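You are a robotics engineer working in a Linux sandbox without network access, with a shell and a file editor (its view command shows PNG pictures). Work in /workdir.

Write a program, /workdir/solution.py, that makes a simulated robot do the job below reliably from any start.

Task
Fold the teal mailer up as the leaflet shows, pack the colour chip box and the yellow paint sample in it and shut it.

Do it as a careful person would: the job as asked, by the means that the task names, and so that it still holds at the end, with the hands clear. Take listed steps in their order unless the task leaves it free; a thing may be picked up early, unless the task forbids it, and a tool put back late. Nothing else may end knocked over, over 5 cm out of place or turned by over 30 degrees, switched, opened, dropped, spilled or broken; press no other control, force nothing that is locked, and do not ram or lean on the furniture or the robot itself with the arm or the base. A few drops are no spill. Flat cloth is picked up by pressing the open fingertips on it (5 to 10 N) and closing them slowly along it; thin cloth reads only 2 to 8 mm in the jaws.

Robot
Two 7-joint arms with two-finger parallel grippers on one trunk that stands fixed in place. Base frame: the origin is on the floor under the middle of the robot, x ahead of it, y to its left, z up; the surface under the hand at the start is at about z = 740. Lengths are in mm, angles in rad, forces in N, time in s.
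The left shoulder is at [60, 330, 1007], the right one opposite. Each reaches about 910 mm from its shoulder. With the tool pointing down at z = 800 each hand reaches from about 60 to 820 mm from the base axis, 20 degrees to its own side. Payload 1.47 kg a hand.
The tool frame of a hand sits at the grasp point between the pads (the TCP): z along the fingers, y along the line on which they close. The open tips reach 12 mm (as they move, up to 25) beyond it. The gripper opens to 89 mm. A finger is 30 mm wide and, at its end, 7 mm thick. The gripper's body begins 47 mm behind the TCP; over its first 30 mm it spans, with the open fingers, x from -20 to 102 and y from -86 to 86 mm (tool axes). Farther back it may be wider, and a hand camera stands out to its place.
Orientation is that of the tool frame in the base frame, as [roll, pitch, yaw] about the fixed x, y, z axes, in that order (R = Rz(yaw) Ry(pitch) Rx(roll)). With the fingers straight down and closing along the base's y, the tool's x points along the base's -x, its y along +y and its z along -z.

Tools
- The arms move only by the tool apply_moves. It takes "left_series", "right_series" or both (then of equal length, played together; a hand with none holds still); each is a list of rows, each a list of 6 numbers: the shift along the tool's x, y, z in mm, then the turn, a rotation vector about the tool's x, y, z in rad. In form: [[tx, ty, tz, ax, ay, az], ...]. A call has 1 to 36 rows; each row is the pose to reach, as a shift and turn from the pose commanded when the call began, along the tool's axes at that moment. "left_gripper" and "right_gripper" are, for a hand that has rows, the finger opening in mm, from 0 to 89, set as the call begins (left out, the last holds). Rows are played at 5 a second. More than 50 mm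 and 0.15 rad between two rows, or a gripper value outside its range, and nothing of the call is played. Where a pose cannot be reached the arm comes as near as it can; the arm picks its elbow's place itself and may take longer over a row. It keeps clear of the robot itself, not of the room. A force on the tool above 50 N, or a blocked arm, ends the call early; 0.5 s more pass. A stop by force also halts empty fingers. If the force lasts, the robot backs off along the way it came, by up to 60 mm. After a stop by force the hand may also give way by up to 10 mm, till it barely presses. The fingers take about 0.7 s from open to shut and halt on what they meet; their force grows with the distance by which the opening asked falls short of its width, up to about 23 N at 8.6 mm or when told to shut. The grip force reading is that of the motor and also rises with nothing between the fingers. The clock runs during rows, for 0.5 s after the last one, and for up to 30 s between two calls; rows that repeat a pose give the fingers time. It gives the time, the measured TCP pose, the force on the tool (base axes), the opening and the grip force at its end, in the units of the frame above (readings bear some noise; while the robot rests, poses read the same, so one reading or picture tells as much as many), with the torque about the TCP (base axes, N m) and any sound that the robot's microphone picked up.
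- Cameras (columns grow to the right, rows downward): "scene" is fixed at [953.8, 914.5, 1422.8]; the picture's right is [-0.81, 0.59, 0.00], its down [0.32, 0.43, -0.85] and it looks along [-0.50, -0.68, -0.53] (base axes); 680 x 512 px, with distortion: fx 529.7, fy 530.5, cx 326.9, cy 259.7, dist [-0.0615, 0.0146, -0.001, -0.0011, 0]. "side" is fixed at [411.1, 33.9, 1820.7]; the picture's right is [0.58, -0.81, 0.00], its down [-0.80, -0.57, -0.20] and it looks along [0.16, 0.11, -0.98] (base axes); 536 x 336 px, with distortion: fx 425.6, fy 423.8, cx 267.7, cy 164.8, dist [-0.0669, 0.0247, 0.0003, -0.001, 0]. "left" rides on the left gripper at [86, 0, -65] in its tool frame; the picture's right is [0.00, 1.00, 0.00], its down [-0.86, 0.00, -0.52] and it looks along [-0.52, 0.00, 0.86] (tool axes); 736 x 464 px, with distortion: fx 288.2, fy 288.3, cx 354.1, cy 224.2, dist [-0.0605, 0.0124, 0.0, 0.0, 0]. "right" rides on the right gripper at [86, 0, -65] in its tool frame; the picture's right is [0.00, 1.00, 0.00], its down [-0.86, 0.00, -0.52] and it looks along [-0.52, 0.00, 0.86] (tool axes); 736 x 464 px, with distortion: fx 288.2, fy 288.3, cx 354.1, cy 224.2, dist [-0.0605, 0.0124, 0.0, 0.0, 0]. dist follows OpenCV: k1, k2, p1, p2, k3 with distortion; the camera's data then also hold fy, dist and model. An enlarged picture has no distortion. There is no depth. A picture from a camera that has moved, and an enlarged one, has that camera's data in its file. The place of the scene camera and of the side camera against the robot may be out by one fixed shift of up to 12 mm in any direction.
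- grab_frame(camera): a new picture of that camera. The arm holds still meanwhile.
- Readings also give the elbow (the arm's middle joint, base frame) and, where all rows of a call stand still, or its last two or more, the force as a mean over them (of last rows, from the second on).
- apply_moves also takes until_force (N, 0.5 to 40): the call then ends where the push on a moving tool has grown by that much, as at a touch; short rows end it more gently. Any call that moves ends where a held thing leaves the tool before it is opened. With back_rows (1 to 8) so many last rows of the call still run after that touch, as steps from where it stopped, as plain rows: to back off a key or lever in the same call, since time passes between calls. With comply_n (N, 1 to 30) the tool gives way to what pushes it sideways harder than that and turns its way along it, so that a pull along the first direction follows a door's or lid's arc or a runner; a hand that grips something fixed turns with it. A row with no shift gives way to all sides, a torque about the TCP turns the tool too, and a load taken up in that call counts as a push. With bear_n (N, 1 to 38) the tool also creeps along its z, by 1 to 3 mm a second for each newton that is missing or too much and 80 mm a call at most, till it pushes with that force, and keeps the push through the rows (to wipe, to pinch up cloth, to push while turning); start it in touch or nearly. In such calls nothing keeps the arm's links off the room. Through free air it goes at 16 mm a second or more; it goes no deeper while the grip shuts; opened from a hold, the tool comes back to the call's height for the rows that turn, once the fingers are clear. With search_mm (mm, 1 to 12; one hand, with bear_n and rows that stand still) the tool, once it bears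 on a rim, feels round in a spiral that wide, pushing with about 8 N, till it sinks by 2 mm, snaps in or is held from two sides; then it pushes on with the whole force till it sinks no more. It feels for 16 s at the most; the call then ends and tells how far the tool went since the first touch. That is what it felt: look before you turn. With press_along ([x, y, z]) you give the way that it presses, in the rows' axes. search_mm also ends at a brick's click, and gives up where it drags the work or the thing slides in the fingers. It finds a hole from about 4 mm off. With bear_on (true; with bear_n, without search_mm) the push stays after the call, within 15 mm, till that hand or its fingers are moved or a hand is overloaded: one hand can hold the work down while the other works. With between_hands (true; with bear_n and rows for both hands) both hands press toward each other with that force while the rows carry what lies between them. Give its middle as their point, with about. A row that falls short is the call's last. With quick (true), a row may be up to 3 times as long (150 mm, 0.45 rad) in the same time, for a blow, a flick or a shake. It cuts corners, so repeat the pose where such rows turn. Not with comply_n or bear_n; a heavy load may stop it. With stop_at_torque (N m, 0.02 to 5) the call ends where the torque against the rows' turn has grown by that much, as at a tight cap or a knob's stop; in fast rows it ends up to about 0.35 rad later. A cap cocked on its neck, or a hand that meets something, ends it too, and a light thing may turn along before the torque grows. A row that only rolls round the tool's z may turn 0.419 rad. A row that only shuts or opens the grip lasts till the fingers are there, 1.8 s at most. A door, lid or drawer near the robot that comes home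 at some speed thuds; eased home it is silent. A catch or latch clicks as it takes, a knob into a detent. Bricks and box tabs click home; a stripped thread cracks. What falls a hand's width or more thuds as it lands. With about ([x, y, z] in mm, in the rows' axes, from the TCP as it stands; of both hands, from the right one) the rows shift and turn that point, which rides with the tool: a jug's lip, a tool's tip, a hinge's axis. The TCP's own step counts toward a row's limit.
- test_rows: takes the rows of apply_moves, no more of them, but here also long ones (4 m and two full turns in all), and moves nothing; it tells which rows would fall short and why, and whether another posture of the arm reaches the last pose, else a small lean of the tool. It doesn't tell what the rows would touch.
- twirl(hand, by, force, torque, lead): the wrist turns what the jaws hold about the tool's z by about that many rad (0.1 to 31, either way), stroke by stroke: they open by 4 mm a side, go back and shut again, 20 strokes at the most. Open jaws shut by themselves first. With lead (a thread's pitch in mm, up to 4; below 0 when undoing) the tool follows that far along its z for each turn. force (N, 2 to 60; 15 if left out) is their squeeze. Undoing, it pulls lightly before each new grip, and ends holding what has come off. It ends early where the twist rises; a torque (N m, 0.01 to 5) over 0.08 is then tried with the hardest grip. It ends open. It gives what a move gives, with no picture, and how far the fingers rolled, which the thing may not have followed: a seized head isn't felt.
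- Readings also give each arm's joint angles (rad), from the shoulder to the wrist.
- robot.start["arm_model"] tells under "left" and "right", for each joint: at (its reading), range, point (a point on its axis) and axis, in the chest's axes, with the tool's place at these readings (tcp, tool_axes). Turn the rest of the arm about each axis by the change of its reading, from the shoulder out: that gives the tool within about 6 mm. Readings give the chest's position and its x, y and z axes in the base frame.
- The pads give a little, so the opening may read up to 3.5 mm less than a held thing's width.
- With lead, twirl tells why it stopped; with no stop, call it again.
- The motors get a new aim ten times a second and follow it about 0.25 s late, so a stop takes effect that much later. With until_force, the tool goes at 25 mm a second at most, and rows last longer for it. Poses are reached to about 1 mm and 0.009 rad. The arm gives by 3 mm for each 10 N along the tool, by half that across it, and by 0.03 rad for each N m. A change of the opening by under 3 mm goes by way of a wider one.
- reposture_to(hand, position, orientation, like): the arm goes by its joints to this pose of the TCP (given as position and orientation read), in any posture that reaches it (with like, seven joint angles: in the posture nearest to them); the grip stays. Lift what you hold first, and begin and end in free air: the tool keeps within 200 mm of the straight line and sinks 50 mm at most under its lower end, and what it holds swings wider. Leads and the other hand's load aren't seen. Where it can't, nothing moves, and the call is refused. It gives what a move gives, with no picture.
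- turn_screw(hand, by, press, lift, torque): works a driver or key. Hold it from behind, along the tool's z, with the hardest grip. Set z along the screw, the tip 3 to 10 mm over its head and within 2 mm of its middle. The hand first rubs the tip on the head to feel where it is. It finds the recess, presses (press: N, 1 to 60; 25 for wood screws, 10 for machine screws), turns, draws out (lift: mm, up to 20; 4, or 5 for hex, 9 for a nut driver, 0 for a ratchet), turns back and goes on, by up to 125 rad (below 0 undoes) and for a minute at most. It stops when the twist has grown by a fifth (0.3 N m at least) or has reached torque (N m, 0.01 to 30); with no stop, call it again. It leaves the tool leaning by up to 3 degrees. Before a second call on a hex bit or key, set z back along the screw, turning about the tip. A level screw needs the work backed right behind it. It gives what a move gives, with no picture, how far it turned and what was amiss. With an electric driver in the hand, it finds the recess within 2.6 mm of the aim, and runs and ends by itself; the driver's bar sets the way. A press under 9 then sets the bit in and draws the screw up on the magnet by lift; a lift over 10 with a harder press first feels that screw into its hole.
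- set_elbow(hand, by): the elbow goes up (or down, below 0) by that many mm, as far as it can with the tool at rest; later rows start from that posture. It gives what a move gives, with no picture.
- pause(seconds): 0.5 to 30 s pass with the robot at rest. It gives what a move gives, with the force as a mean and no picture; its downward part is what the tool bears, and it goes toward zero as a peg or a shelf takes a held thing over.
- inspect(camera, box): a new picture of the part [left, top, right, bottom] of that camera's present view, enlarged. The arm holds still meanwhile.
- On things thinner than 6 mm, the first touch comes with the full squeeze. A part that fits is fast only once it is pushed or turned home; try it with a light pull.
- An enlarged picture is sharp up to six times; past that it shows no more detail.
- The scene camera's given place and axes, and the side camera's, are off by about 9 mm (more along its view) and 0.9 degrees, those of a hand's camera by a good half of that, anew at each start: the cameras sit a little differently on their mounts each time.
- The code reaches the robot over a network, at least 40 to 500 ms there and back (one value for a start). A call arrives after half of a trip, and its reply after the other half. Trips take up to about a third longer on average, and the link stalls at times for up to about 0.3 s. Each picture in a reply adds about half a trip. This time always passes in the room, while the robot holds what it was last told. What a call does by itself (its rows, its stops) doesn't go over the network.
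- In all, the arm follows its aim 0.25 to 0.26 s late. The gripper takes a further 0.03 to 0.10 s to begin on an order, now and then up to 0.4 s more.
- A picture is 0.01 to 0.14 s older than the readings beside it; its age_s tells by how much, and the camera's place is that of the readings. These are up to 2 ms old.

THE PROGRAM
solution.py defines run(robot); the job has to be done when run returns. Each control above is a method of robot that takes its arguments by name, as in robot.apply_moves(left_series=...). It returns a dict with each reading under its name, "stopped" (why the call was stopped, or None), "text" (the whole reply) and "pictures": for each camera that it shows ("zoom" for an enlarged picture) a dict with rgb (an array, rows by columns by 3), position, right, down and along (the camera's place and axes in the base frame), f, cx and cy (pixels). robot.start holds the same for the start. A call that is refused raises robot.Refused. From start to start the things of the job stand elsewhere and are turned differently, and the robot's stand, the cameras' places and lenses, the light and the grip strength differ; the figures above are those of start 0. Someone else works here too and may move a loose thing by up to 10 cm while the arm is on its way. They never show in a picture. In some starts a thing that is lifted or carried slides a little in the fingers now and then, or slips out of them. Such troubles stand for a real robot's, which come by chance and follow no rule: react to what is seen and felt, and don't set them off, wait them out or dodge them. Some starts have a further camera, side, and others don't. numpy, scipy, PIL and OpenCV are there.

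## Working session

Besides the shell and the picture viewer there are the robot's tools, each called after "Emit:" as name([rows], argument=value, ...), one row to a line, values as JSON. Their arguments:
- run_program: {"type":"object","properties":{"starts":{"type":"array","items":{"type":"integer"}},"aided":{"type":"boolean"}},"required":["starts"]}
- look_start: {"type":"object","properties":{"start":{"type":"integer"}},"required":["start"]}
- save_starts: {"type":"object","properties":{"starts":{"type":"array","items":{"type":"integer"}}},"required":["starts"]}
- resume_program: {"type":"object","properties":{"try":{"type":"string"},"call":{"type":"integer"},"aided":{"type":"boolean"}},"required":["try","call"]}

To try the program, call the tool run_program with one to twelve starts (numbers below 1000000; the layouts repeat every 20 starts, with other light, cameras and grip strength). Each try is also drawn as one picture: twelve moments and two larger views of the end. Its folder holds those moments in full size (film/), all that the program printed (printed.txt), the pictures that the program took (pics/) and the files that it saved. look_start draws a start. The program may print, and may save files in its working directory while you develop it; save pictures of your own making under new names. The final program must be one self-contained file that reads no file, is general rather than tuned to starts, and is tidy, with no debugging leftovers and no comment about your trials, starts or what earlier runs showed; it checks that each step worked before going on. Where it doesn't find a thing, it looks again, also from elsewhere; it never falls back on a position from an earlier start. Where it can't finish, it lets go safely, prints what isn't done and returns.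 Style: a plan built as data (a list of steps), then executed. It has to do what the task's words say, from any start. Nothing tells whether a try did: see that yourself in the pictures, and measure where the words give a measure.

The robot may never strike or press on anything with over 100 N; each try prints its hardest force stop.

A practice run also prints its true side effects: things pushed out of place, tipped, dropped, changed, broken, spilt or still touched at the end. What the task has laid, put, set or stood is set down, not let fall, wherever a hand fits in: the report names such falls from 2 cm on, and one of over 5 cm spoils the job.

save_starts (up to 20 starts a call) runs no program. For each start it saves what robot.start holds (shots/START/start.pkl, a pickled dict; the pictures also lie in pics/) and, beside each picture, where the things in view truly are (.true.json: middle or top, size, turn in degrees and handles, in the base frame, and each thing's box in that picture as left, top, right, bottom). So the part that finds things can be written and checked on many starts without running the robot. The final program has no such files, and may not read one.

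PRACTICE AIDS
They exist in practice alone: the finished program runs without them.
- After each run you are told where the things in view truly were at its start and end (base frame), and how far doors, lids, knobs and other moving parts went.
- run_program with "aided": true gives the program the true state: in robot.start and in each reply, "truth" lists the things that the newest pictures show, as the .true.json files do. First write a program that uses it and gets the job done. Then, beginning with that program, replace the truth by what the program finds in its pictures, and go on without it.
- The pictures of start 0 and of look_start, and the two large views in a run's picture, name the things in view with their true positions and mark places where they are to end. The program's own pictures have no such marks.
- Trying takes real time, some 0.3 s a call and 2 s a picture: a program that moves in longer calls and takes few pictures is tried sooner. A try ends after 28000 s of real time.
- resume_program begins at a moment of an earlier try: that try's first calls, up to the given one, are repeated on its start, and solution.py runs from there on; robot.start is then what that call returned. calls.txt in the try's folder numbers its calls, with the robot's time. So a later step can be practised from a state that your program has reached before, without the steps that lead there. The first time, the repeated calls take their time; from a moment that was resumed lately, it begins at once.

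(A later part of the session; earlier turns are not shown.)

```bash
cd /workdir; wc -l dev/f/*.py; ls runs | tail -20
```

```text
  120 dev/f/10_base.py
  196 dev/f/20_arms.py
   73 dev/f/30_model.py
  247 dev/f/40_eyes.py
   72 dev/f/50_job.py
  550 dev/f/60_steps.py
   92 dev/f/70_plan.py
 1350 total
037_start9
038_start9
039_start9
040_start9
041_start9
042_start9
043_start9
044_start9
045_start9
046_start2
047_start1
047_start19
047_start3
048_start3
049_start0
049_start11
049_start12
049_start4
049_start5
049_start6
```

```bash
cd /workdir; cat dev/f/10_base.py dev/f/20_arms.py dev/f/30_model.py
```

```text
"""Folds the teal mailer, packs the two colour samples in it and shuts it.

The job is the list PLAN at the end of this file. Each step has an action and a check. An action
begins and ends with both hands standing by, from where their cameras measure the mailer's place
and the angles of its creases; the check reads these, and the action is repeated if it fails.

Lengths are in mm, forces in N, angles in degrees. Poses are 4 x 4 matrices in the base frame.
The mailer's frame lies on the table under the middle of its floor: Y points to the lid, X along
the front wall. A "side" is +1 for the left hand and the mailer's +X end, -1 for the others.
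"""
import re
from collections import namedtuple
from contextlib import suppress
from functools import partial

import cv2
import numpy as np
from scipy.ndimage import map_coordinates
from scipy.spatial import ConvexHull
from scipy.spatial.transform import Rotation

LEFT, RIGHT = 1, -1
SIDES = (LEFT, RIGHT)
HAND = {LEFT: "left", RIGHT: "right"}
SHOULDER = {side: np.array([60.0, side * 330.0, 1007.0]) for side in SIDES}
DOWN = (0, 0, -1)
TABLE_Z = 740.0


class Trouble(Exception):
    """An action cannot go on as planned."""


def require(condition, message):
    if not condition:
        raise Trouble(message)


# ------------------------------------------------------------------------------------ geometry

def vec(*values):
    return np.array(values, float)


def unit(v):
    return np.asarray(v, float) / np.linalg.norm(v)


def cos_sin(angle):
    return np.cos(np.radians(angle)), np.sin(np.radians(angle))


def heading(v):
    return np.degrees(np.arctan2(v[1], v[0]))


def wrapped(angle, period=360):
    return (angle + period / 2) % period - period / 2


def pose(rotation, position):
    matrix = np.eye(4)
    matrix[:3, :3], matrix[:3, 3] = rotation, position
    return matrix


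def inverse(p):
    return pose(p[:3, :3].T, -p[:3, :3].T @ p[:3, 3])


def transform(p, points):
    return np.asarray(points, float) @ p[:3, :3].T + p[:3, 3]


def turned(axis, angle, about=(0, 0, 0)):
    """The motion that turns by an angle round an axis through a point."""
    rotation = Rotation.from_rotvec(np.asarray(axis, float) * np.radians(angle)).as_matrix()
    return pose(rotation, about - rotation @ about)


def shifted(p, by):
    return pose(p[:3, :3], p[:3, 3] + by)


def raised(p, by):
    return shifted(p, (0, 0, by))


def backed(p, by):
    """A tool pose drawn back along its fingers."""
    return shifted(p, -by * p[:3, 2])


def lying(x, y, yaw, z=TABLE_Z):
    return shifted(turned((0, 0, 1), yaw), (x, y, z))


def yaw_of(p):
    return heading(p[:3, 0])


def axes(z, x):
    """The rotation with this z axis whose x axis is nearest to the given one."""
    z = unit(z)
    x = unit(np.asarray(x, float) - z * np.dot(x, z))
    return np.c_[x, np.cross(z, x), z]


def turn_between(a, b):
    return Rotation.from_matrix(a[:3, :3].T @ b[:3, :3]).as_rotvec()


def gap(a, b):
    """Distance and angle (in rad) between two poses."""
    return np.linalg.norm(a[:3, 3] - b[:3, 3]), np.linalg.norm(turn_between(a, b))


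def blend(a, b, share):
    rotation = a[:3, :3] @ Rotation.from_rotvec(turn_between(a, b) * share).as_matrix()
    return pose(rotation, a[:3, 3] + (b[:3, 3] - a[:3, 3]) * share)


# ---------------------------------------------------------------------------------------- arms

PAD = 15.0          # half the width of a finger pad
WRIST = 270.0       # distance of the wrist behind the TCP
REACH = 700.0       # how far from its shoulder, seen from above, a wrist works well
MAX_ROWS = 36


def finger_length(width):
    """How far the finger ends lie beyond the TCP at this opening."""
    return np.sqrt(55.0 ** 2 - (max(width, 0) / 2 - 9) ** 2) - 30


def tool_pose(tip, along, camera, width=0, offset=(0, 0)):
    """The pose that puts the finger ends (or a point beside them, in tool x and y) at a place."""
    rotation = axes(along, camera)
    return pose(rotation, tip - rotation @ vec(*offset, finger_length(width)))


def to_wrist(side, tool):
    return (transform(tool, (0, 0, -WRIST)) - SHOULDER[side])[:2]


def stretch(side, tool):
    return np.linalg.norm(to_wrist(side, tool))


def tilt_and_spin(side, tool, roll=0):
    """Splits an orientation into a tilt from straight down and the heading of the camera.

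    The heading is counted from the arm's own direction and the last joint's roll, so that a
    change from one heading to another never takes that joint past its end.
    """
    along = tool[:3, 2]
    axis = np.cross(DOWN, along)
    size = np.linalg.norm(axis)
    tilt = axis * np.arctan2(size, -along[2]) / max(size, 1e-9)
    expected = heading(to_wrist(side, tool)) - np.degrees(roll)
    camera = heading(Rotation.from_rotvec(-tilt).apply(tool[:3, 0]))
    return tilt, expected + wrapped(camera - expected)


def flight(side, start, roll, goal, height):
    """Waypoints that rise to a height, swing the hand round and come down on the goal."""
    a, b = (raised(p, max(0, height - p[2, 3])) for p in (start, goal))
    (tilt_a, spin_a), (tilt_b, spin_b) = tilt_and_spin(side, a, roll / 2), tilt_and_spin(side, b)
    turn = np.radians(abs(spin_b - spin_a)) + np.linalg.norm(tilt_b - tilt_a)
    count = int(max(turn / 0.135, gap(a, b)[0] / 44)) + 1
    way = [a]
    for share in np.arange(1, count + 1) / count:
        upright = axes(DOWN, (*cos_sin(spin_a + (spin_b - spin_a) * share), 0))
        tilt = Rotation.from_rotvec(tilt_a + (tilt_b - tilt_a) * share).as_matrix()
        way.append(pose(tilt @ upright, a[:3, 3] + (b[:3, 3] - a[:3, 3]) * share))
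    return way + [goal]


def in_rows(ways, step, turn):
    """Cuts the hands' waypoints into equally many rows, none longer than a step or a turn."""
    legs = max(2, *(len(way) for way in ways.values()))
    ways = {side: way + way[-1:] * (legs - len(way)) for side, way in ways.items()}
    rows = {side: [] for side in ways}
    for leg in range(1, legs):
        gaps = np.array([gap(way[leg - 1], way[leg]) for way in ways.values()])
        count = max(1, int(np.ceil((gaps / (step, turn)).max() - 1e-6)))
        for side, way in ways.items():
            rows[side] += [blend(way[leg - 1], way[leg], (k + 1) / count) for k in range(count)]
    return rows


class Arms:
    """Moves the hands through poses given in the base frame and keeps the latest readings."""

    def __init__(self, robot):
        self.robot = robot
        self.reading = None
        self.at = {}                # measured tool poses
        self.carrying = None        # the hand that holds one of the goods
        self.clicks = 0
        self.note(robot.start)
        self.aim = dict(self.at)    # commanded tool poses

    def note(self, reply):
        self.clicks += bool(re.search(r"heard.*click", reply.get("text", "")))
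        if "left_position" in reply:
            self.reading = reply
            for side, hand in HAND.items():
                rotation = Rotation.from_euler("xyz", reply[hand + "_orientation"]).as_matrix()
                self.at[side] = pose(rotation, reply[hand + "_position"])
        return reply

    def call(self, control, **arguments):
        try:
            return self.note(getattr(self.robot, control)(**arguments))
        except self.robot.Refused as refusal:
            raise Trouble(f"{control} was refused: {refusal}") from refusal

    def width(self, side):
        return self.reading[HAND[side] + "_gripper_width"]

    def joints(self, side):
        return self.reading[HAND[side] + "_joint angles"]

    def roll(self, side):
        """The last joint's angle; the left arm is a mirror image of the right one."""
        return -side * self.joints(side)[6]

    def force(self, side):
        return np.array(self.reading.get(HAND[side] + "_mean force", self.reading[HAND[side] + "_force"]))

    def tip(self, side, offset=(0, 0)):
        return transform(self.at[side], (*offset, finger_length(self.width(side))))

    def move(self, ways, grips=None, step=45, turn=0.14, dwell=0, **options):
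        """Takes the hands through their waypoints together; tells whether a touch ended it."""
        grips = grips or {}
        ways = {side: [self.aim[side]] + list(ways.get(side, [])) for side in {*ways, *grips}}
        rows = {side: way + way[-1:] * dwell for side, way in in_rows(ways, step, turn).items()}
        openings = {HAND[side] + "_gripper": float(width) for side, width in grips.items()}
        while any(rows.values()):
            series = {HAND[side] + "_series": [self.row(side, p) for p in way[:MAX_ROWS]]
                      for side, way in rows.items()}
            reply = self.call("apply_moves", **series, **openings, **options)
            stopped = reply["stopped"] or ("out of reach" if "out of reach" in reply["text"] else None)
            if not stopped:
                self.aim.update({side: way[:MAX_ROWS][-1] for side, way in rows.items()})
                rows, openings = {side: way[MAX_ROWS:] for side, way in rows.items()}, {}
                continue
            self.aim.update({side: self.at[side] for side in rows})
            if "left the tool" not in stopped:
                require("until_force" in options and reply["stopped"], stopped)
                return True
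            require(self.carrying not in rows, "it slipped out of the fingers")
            # The fingers only came off the card that they pressed on: play the remaining rows.
            played = int(re.search(r"\d+|$", stopped).group() or 1)
            rows = in_rows({side: [self.aim[side]] + (way[played:] or way[-1:])
                            for side, way in rows.items()}, step, turn)
        return False

    def row(self, side, goal):
        change = inverse(self.aim[side]) @ goal
        return [*change[:3, 3].tolist(), *turn_between(np.eye(4), change).tolist()]

    def go(self, side, *way, grip=None, **options):
        return self.move({side: way}, None if grip is None else {side: grip}, **options)

    def grip(self, side, width):
        self.go(side, grip=width, dwell=4 if width == 0 else 2)
        return self.width(side)

    def fly(self, goals, grips=None, height=0):
        """Goes through free air to the goals, with the elbows up and so away from the walls."""
        ways = {side: flight(side, self.aim[side], self.roll(side), goal, height)
                for side, goal in goals.items()}
        while any(ways.values()):
            self.move({side: way[:9] for side, way in ways.items() if way}, grips, step=49, turn=0.149)
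            for side in [side for side in ways if ways[side]]:
                self.raise_elbow(side)
            ways, grips = {side: way[9:] for side, way in ways.items()}, None
        astray = [side for side in goals if np.greater(gap(self.at[side], goals[side]), (2, 0.012)).any()]
        if astray:
            self.aim.update({side: self.at[side] for side in astray})
            self.move({side: [goals[side]] for side in astray})

    def fly_to(self, side, goal, grip=None, height=0):
        self.fly({side: goal}, None if grip is None else {side: grip}, height)

    def reposture(self, side, goal):
        """Goes by the joints to a goal high in the air, into the posture with the elbow on top."""
        outward = np.radians(heading(to_wrist(side, goal)))
        roll = outward - np.radians(tilt_and_spin(side, goal)[1])
        reply = self.call("reposture_to", hand=HAND[side], position=goal[:3, 3].tolist(),
                          orientation=Rotation.from_matrix(goal[:3, :3]).as_euler("xyz").tolist(),
                          like=[float(-side * outward), 0.2, 0.0, 2.0, 0.0, 1.0, float(-side * roll)])
        self.aim[side] = self.at[side]
        require(not reply["stopped"], reply["stopped"])

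    def raise_elbow(self, side):
        outward = unit(to_wrist(side, self.at[side]))
        elbow = self.reading[HAND[side] + "_elbow"] - SHOULDER[side]
        if abs(outward[0] * elbow[1] - outward[1] * elbow[0]) > 70:
            self.call("set_elbow", hand=HAND[side], by=150)

    def touch(self, side, goal, force=2.0):
        """Creeps toward the goal; tells whether the hand met something on the way."""
        return self.go(side, goal, step=2, until_force=force)

    def hold_down(self, side, goal, force):
        """Touches what lies at the goal and keeps pressing on it until the hand is moved."""
        require(self.touch(side, raised(goal, -6)), "there is nothing under the holding hand")
        # A pressing arm drifts away from its shoulder, so it presses a little toward it.
        along = vec(*-0.45 * unit((goal[:3, 3] - SHOULDER[side])[:2]), -1)
        press = self.aim[side][:3, :3].T @ unit(along)
        self.go(side, dwell=5, bear_n=force, bear_on=True, press_along=press.tolist())
        self.aim[side] = self.at[side]


# ------------------------------------------------------------------------- the mailer and goods

BOARD = 3.0         # thickness of the card
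WALL_Y = 51.5       # creases of the front and back wall
SIDE_X = 83.0       # creases of the side walls
HEIGHT = 58.5       # of a wall, from crease to crease
LID = 99.0          # length of the lid, from its hinge to the tuck flap
MIDDLE = vec(0, 40, 0)      # centre of the smallest circle round the flat blank

SIDE_WALL = ("outer wall", "wall top", "inner wall")

Panel = namedtuple("Panel", "parent hinge axis outline")


def mirrored(half):
    return half + [(-x, y) for x, y in reversed(half)]


def named(part, side):
    return f"{HAND[side]} {part}"


def blank_panels():
    """The panels of the flat blank; each folds up about its hinge by a positive angle."""
    notch = [(10.5 * c, -109.3 + 10.5 * s) for c, s in map(cos_sin, (0, 30, 60, 85))]
    corner = [(47 + 20 * c, 241.5 + 20 * s) for c, s in map(cos_sin, (0, 22, 45, 68, 90))]
    wing = [(71.7, 112), (80, 115), (89, 119.5), (98, 126), (107, 135.5), (121.3, 155.5), (121.3, 185), (71.7, 202)]
    ear = [(79.7, 54.5), (123, 54.5), (126, 57.5), (126, 92), (102.5, 106), (79.7, 107)]
    panels = {
        "floor": Panel(None, (0, 0), (1, 0), mirrored([(83, -51.5), (83, 51.5)])),
        "front wall": Panel("floor", (0, -51.5), (-1, 0), mirrored([(79.7, -51.5), (79.7, -109.3)] + notch)),
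        "back wall": Panel("floor", (0, 51.5), (1, 0), mirrored([(79.7, 51.5), (79.7, 110)])),
        "lid": Panel("back wall", (0, 110), (1, 0), mirrored([(71.7, 110), (71.7, 209)])),
        "tuck flap": Panel("lid", (0, 209), (1, 0), mirrored([(67, 209)] + corner)),
    }
    for side in SIDES:
        for part, parent, outline in (
                ("front ear", "front wall", [(x, -y) for x, y in ear]),
                ("back ear", "back wall", ear),
                ("outer wall", "floor", [(83, -52.5), (141.5, -52.5), (141.5, 52.5), (83, 52.5)]),
                ("wall top", named("outer wall", side), [(141.5, -48), (148.5, -48), (148.5, 48), (141.5, 48)]),
                ("inner wall", named("wall top", side), [(148.5, -48), (205, -45), (205, 45), (148.5, 48)]),
                ("wing", "lid", wing)):
            outline = [(side * x, y) for x, y in outline]
            panels[named(part, side)] = Panel(parent, (outline[0][0], 0), (0, -side), outline)
    return panels


PANELS = blank_panels()


def panel_poses(angles):
    """Where each panel is in the mailer's frame when the creases stand at these angles."""
    poses = {}
    for name, panel in PANELS.items():
        fold = turned((*panel.axis, 0), angles[name], vec(*panel.hinge, BOARD / 2))
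        poses[name] = poses[panel.parent] @ fold if panel.parent else fold
    return poses


def distance_from_blank(point):
    """How far a point of the mailer's frame lies outside the flat blank."""
    where = (float(point[0]), float(point[1]))
    return min(-cv2.pointPolygonTest(np.float32(panel.outline), where, True) for panel in PANELS.values())


# set_x is where the hand sets it down in the mailer, and final_x where it is then pushed.
Good = namedtuple("Good", "name length width height grip_z set_x final_x")
SAMPLE = Good("yellow paint sample", 76, 40, 20, 5.5, 20, 40)
CHIP_BOX = Good("colour chip box", 70, 45, 17, 8.0, -22, -22)
GOODS = (SAMPLE, CHIP_BOX)
```

```bash
cd /workdir; cat dev/f/40_eyes.py dev/f/50_job.py
```

```text
# --------------------------------------------------------------------------------------- seeing

TEAL = 0.075        # least score of the card's colour
MOVES = ("x", "y", "yaw")


def colour_scores(rgb):
    """How teal, yellow and blue each pixel is, whatever its brightness."""
    r, g, b = np.float32(rgb).transpose(2, 0, 1)
    total = r + g + b + 15
    return {"teal": (np.minimum(g, b) - r) / total, "yellow": (np.minimum(r, g) - b) / total,
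            "blue": (b - np.maximum(r, g)) / total}, total


def sampled(image, pixels):
    """The image's values at pixels given as columns and rows; 0 outside it."""
    return map_coordinates(image, (pixels[..., 1], pixels[..., 0]), order=1)


class Slab:
    """A panel as a solid: points round its rim, their outward directions and its bounding planes."""

    def __init__(self, outline, spacing=5):
        corners = np.array(outline, float)
        self.rim = np.vstack([np.linspace(a, b, int(np.linalg.norm(b - a) / spacing) + 1, endpoint=False)
                              for a, b in zip(corners, np.roll(corners, -1, axis=0))])
        self.outward = outward_steps(self.rim)
        self.cut = np.array([distance_from_blank(p + 1.5 * unit(n)) > 0.3 for p, n in zip(self.rim, self.outward)])
        solid = [(x, y, z) for x, y in corners for z in (0, BOARD)]
        self.planes = np.unique(ConvexHull(solid).equations.round(4), axis=0)

    def face(self, eye):
        """The rim of the face that is turned to the eye, which is given in the panel's frame."""
        return np.c_[self.rim, np.full(len(self.rim), BOARD * (eye[2] > BOARD / 2))]

    def hides(self, eye, points):
        slope = self.planes[:, :3] @ (points - eye).T + 1e-9
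        share = -(self.planes @ (*eye, 1))[:, None] / slope
        return np.where(slope < 0, share, 0).max(axis=0) < np.where(slope > 0, share, 0.994).min(axis=0, initial=0.994)

    def shows_edge(self, eye):
        """At which points of the rim the eye sees the brown cut edge beside the face."""
        sight = eye - self.face(eye)
        facing = (sight[:, :2] * self.outward).sum(axis=1) / np.linalg.norm(self.outward, axis=1)
        return self.cut & (facing > 0.4 * np.linalg.norm(sight, axis=1))


def outward_steps(ring):
    """At each point of a ring, the outward normal, as long as the point's share of the ring."""
    tangent = (np.roll(ring, -1, axis=0) - np.roll(ring, 1, axis=0)) / 2
    return tangent[:, ::-1] * (1, -1) * np.sign(cv2.contourArea(np.float32(ring), True))


SLABS = {name: Slab(panel.outline) for name, panel in PANELS.items()}


class View:
    """A picture, its camera and what is teal in it."""

    def __init__(self, camera, picture, corrections):
        self.camera, self.corrections = camera, corrections
        self.given = pose(np.transpose([picture[axis] for axis in ("right", "down", "along")]), picture["position"])
        self.focal, self.centre = vec(picture["f"], picture.get("fy", picture["f"])), vec(picture["cx"], picture["cy"])
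        self.distortion = np.array(picture.get("dist", np.zeros(5)), float)
        self.scores, brightness = colour_scores(picture["rgb"])
        # From -1 to 1; a black pixel tells nothing, as it may be a finger in front of the card.
        teal = np.clip(self.scores["teal"] / TEAL - 1, -1, 1)
        self.evidence = np.where(teal < 0, teal * np.clip(brightness / 60 - 1.2, 0, 1), teal)
        fine = np.uint8(cv2.resize(self.scores["teal"], None, fx=2, fy=2) > TEAL)
        outside, inside = (cv2.distanceTransform(mask, cv2.DIST_L2, 5) for mask in (1 - fine, fine))
        self.distance = cv2.resize(outside - inside + fine - 0.5, None, fx=0.5, fy=0.5) / 2

    def pose(self):
        error = self.corrections.get(self.camera, np.zeros(6))
        return self.given @ pose(cv2.Rodrigues(np.radians(error[3:]))[0], error[:3])

    def project(self, points):
        local = transform(inverse(self.pose()), points)
        flat = np.clip(local[..., :2] / np.maximum(local[..., 2:], 1), -3, 3)
        k1, k2, p1, p2, k3 = self.distortion
        square = (flat ** 2).sum(axis=-1, keepdims=True)
        tangential = 2 * flat * (flat @ (p2, p1))[..., None] + square * (p2, p1)
        return (flat * (1 + square * (k1 + square * (k2 + square * k3))) + tangential) * self.focal + self.centre

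    def on_level(self, pixel, z):
        """The point at height z that a pixel shows."""
        flat = cv2.undistortPoints(((pixel - self.centre) / self.focal).reshape(1, 1, 2), np.eye(3), self.distortion)
        camera = self.pose()
        ray = camera[:3, :3] @ vec(*flat.ravel(), 1)
        return camera[:3, 3] + ray * (z - camera[2, 3]) / min(ray[2], -0.01)

    def shows(self, pixels, margin=3):
        return ((pixels > margin) & (pixels < np.flip(self.evidence.shape) - margin - 1)).all(axis=-1)

    def eye_in(self, poses):
        eye = self.pose()[:3, 3]
        return {name: (eye - p[:3, 3]) @ p[:3, :3] for name, p in poses.items()}

    def rims(self, poses):
        """For each panel, points round the face that it turns to the camera."""
        return [transform(poses[name], SLABS[name].face(eye)) for name, eye in self.eye_in(poses).items()]

    def draw(self, poses):
        """The silhouette, the rims' pixels with their outward steps, and which of them end the teal."""
        eyes, rims = self.eye_in(poses), self.rims(poses)
        points = np.vstack(rims)
        pixels = self.project(points)
        rings = np.split(pixels, np.cumsum([len(rim) for rim in rims[:-1]]))
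        silhouette = np.zeros(self.evidence.shape, np.uint8)
        for ring in rings:
            cv2.fillPoly(silhouette, [np.int32(np.round(ring * 16))], 1, shift=4)
        outward = np.vstack([outward_steps(ring) for ring in rings])
        beyond = pixels + 3 * outward / (np.linalg.norm(outward, axis=1, keepdims=True) + 1e-6)
        ends = (sampled(silhouette, beyond.round()) == 0) | np.concatenate(
            [SLABS[name].shows_edge(eye) for name, eye in eyes.items()])
        ends &= self.shows(pixels) & np.concatenate(
            [[abs(eye[2] - BOARD / 2) > 15] * len(SLABS[name].rim) for name, eye in eyes.items()])
        for name, eye in eyes.items():
            ends[ends] = ~SLABS[name].hides(eye, transform(inverse(poses[name]), points[ends]))
        return silhouette, pixels, outward, ends

    def agreement(self, poses):
        """How well the panels cover what is teal and their rims lie on its edges, in pixels."""
        silhouette, pixels, outward, ends = self.draw(poses)
        length = np.linalg.norm(outward[ends], axis=1)
        normal = outward[ends] / (length[:, None] + 1e-6)
        inside, outside = (sampled(self.evidence, pixels[ends] + step * normal) for step in (-2, 1.5))
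        return self.evidence[silhouette > 0].sum() + KE * (inside - outside - K0) @ length

    def misses(self, poses, chosen):
        """By how many pixels the chosen points of the rims lie outside what is teal."""
        return sampled(self.distance, self.project(np.vstack(self.rims(poses))[chosen]))


class Shape(namedtuple("Shape", "mailer angles")):
    """The mailer's pose and the angles of its creases."""

    def changed(self, by):
        angles = {name: angle + by.get(name, 0) for name, angle in self.angles.items()}
        return Shape(self.mailer @ lying(*(by.get(name, 0) for name in MOVES), z=0), angles)

    def poses(self):
        return {name: self.mailer @ p for name, p in panel_poses(self.angles).items()}


def scan(views, shape, name, changes):
    """Makes that one of the changes to a crease or to the pose which agrees best with the views."""
    def merit(change):
        poses = shape.changed({name: change}).poses()
        return sum(view.agreement(poses) for view in views) - abs(change)

    return shape.changed({name: max((0, *changes), key=merit)})


def refine(views, shape, creases, cameras=(), tolerances=(4, 1.5, 0.8)):
    """Fits the outline to the teal edges by the pose, some creases and some cameras' errors.

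    Returns the shape and the share of its outline that lies on such edges.
    """
    names = [*MOVES, *creases]
    corrections = views[0].corrections
    spread = np.r_[[50] * 3, [4] * len(creases), ([2] * 3 + [0.25] * 3) * len(cameras)]

    def poses_at(values):
        corrections.update(zip(cameras, values[len(names):].reshape(-1, 6)))
        return shape.changed(dict(zip(names, values))).poses()

    def misses(values):
        poses = poses_at(values)
        return np.concatenate([view.misses(poses, points) for view, points in zip(views, chosen)])

    fitted = np.zeros(len(spread))
    for tolerance in tolerances:
        poses = poses_at(fitted)
        chosen = [view.draw(poses)[3] for view in views]
        for _ in range(4):
            miss = misses(fitted)
            slope = np.transpose([(misses(fitted + step) - miss) / step.sum() for step in np.eye(len(fitted)) * 0.2])
            weighted = slope.T / (1 + (miss / tolerance) ** 2) ** 2
            fitted -= np.linalg.solve(weighted @ slope + np.diag(spread ** -2.0), weighted @ miss + fitted / spread ** 2)
    miss = misses(fitted)
    return shape.changed(dict(zip(names, fitted))), (np.abs(miss) < 1.5).sum() / (len(miss) + 50)


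class Eyes:
    """Takes pictures and finds the mailer and the goods in them."""

    def __init__(self, arms, pictures):
        self.arms = arms
        self.corrections = {}       # each camera's shift and turn from where it is said to be
        self.start_views = [View(camera, picture, self.corrections) for camera, picture in pictures.items()]

    def grab(self, camera):
        return View(camera, self.arms.call("grab_frame", camera=camera)["pictures"][camera], self.corrections)

    def look(self, side):
        return self.grab(HAND[side])

    def fixed_views(self):
        return [self.grab(view.camera) for view in self.start_views if view.camera not in HAND.values()]

    @staticmethod
    def find_blank(views, cell=6):
        """Slides and turns the flat blank over a map of what is teal on the table."""
        xs, ys = np.arange(100, 1050, cell), np.arange(-600, 700, cell)
        table = np.stack(np.broadcast_arrays(xs[None], ys[:, None], TABLE_Z + BOARD), axis=-1)
        teal = sum(np.clip(sampled(view.evidence, view.project(table)), -0.5, 1) for view in views)
        half, best = 280 // cell, (-np.inf, None)
        for yaw in range(0, 360, 4):
            stencil = np.zeros((2 * half + 1,) * 2, np.float32)
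            for panel in PANELS.values():
                corners = np.array(panel.outline) @ lying(0, 0, yaw)[:2, :2].T / cell + half
                cv2.fillPoly(stencil, [np.int32(corners.round())], 1)
            _, merit, _, (column, row) = cv2.minMaxLoc(cv2.filter2D(teal, -1, stencil, borderType=cv2.BORDER_CONSTANT))
            best = max(best, (merit, lying(xs[column], ys[row], yaw)), key=lambda match: match[0])
        return best[1]

    @staticmethod
    def calibrate(views, mailer):
        """Finds the flat blank's exact pose together with the errors of the cameras."""
        shape, share = refine(views, Shape(mailer, dict.fromkeys(PANELS, 0.0)), (),
                              sorted({view.camera for view in views}), (20, 10, 5, 2.5, 1.2, 0.8))
        DEBUG.update(share=share)
        require(share > 0.55, "the flat blank is not to be seen")
        return shape.mailer

    @staticmethod
    def measure_mailer(views, mailer, angles, creases):
        """Measures the mailer, given how it was and which creases may have changed much."""
        def scanned(shape, names, step):
            for name in names:
                changes = np.arange(-120, 121, 6) if name in MOVES else np.arange(-15, 130, step) - shape.angles[name]
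                shape = scan(views, shape, name, changes)
            return shape

        shape = Shape(mailer, angles)
        best = refine(views, scanned(scanned(shape, creases, 6), creases, 2.5), list(PANELS)[1:])
        if best[1] < 0.4:
            shape = scanned(shape, [*MOVES, *creases, "front wall", "back wall", "lid"] * 3, 5)
            best = max(best, refine(views, shape, list(PANELS)[1:]), key=lambda fit: fit[1])
        DEBUG.update(share=best[1])
        require(best[1] > 0.3, "the mailer is not to be seen")
        return best[0]
DEBUG = {}
KE, K0 = 2, 0.3


# -------------------------------------------------------------------------------------- the job

# The mailer is folded with its lid toward the robot, where the lid reaches over the table's edge.
WORKPLACE = lying(540, 40, 90)
TURNING_PLACE = vec(470, 40)


class Job:
    """What is known of the mailer and the goods, and tool poses relative to the mailer."""

    def __init__(self, robot):
        self.arms = Arms(robot)
        self.eyes = Eyes(self.arms, robot.start["pictures"])
        self.mailer = None                          # its pose
        self.angles = dict.fromkeys(PANELS, 0.0)    # of its creases
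        self.goods = {}                             # their poses

    def local(self, point):
        return transform(inverse(self.mailer), point)

    def tool(self, tip, along, camera, width=0, offset=(0, 0)):
        return self.mailer @ tool_pose(tip, along, camera, width, offset)

    def sidelong(self, side, x, y, z, lean, width=0, offset=(0, 0)):
        """The hand comes from its own end of the mailer, with the camera toward the front."""
        c, s = cos_sin(lean)
        return self.tool((side * x, y, z), (-side * s, 0, -c), (0, -1, 0), width, offset)

    def moved(self, tool, motion):
        """A tool pose after a motion given in the mailer's frame."""
        return self.mailer @ motion @ inverse(self.mailer) @ tool

    def stand_by(self, *sides, height=0):
        """Takes hands to where they are clear of the mailer and their cameras see it."""
        ahead = 0 if self.mailer is None else np.clip(transform(self.mailer, MIDDLE)[0] - 560, 0, 60)
        place = shifted(WORKPLACE, (ahead, 0, 0))
        goals = {side: place @ tool_pose((side * 190, -20, 150), (-side, 0.35, -1), (0, -1, 0)) for side in sides}
        for side in sides:
            if self.arms.joints(side)[5] < 0:
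                self.unwind(side)
        self.arms.fly(goals, dict.fromkeys(sides, 0), height)

    def unwind(self, side):
        """Brings an arm whose wrist has bent over backward into its usual posture, high beside the work."""
        with suppress(Trouble):
            self.arms.go(side, raised(self.arms.aim[side], 1020 - self.arms.aim[side][2, 3]))
        self.arms.reposture(side, pose(axes(DOWN, (1, 0, 0)), (480, 40 + side * 280, 1040)))

    def survey(self, changed=()):
        """Measures the mailer's pose and the angles of the named creases."""
        views = [self.eyes.look(side) for side in SIDES]
        self.mailer, self.angles = self.eyes.measure_mailer(views, self.mailer, self.angles, changed)
        return views

    def clear_hands(self):
        """Lets go of whatever is held and takes the hands out of the way."""
        arms = self.arms
        if arms.carrying:
            side, arms.carrying = arms.carrying, None
            if arms.width(side) > 15:
                arms.touch(side, raised(arms.aim[side], TABLE_Z - arms.tip(side)[2]), 3)
                arms.grip(side, min(89, arms.width(side) + 10))
        for side in SIDES:
            if arms.tip(side)[2] < TABLE_Z + 230:
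                with suppress(Trouble):
                    if arms.width(side) > 1:
                        arms.grip(side, min(89, arms.width(side) + 12))
                    lifted = raised(arms.aim[side], 12)
                    arms.go(side, lifted, backed(lifted, 60), step=20)
        self.stand_by(*SIDES, height=1000)
```

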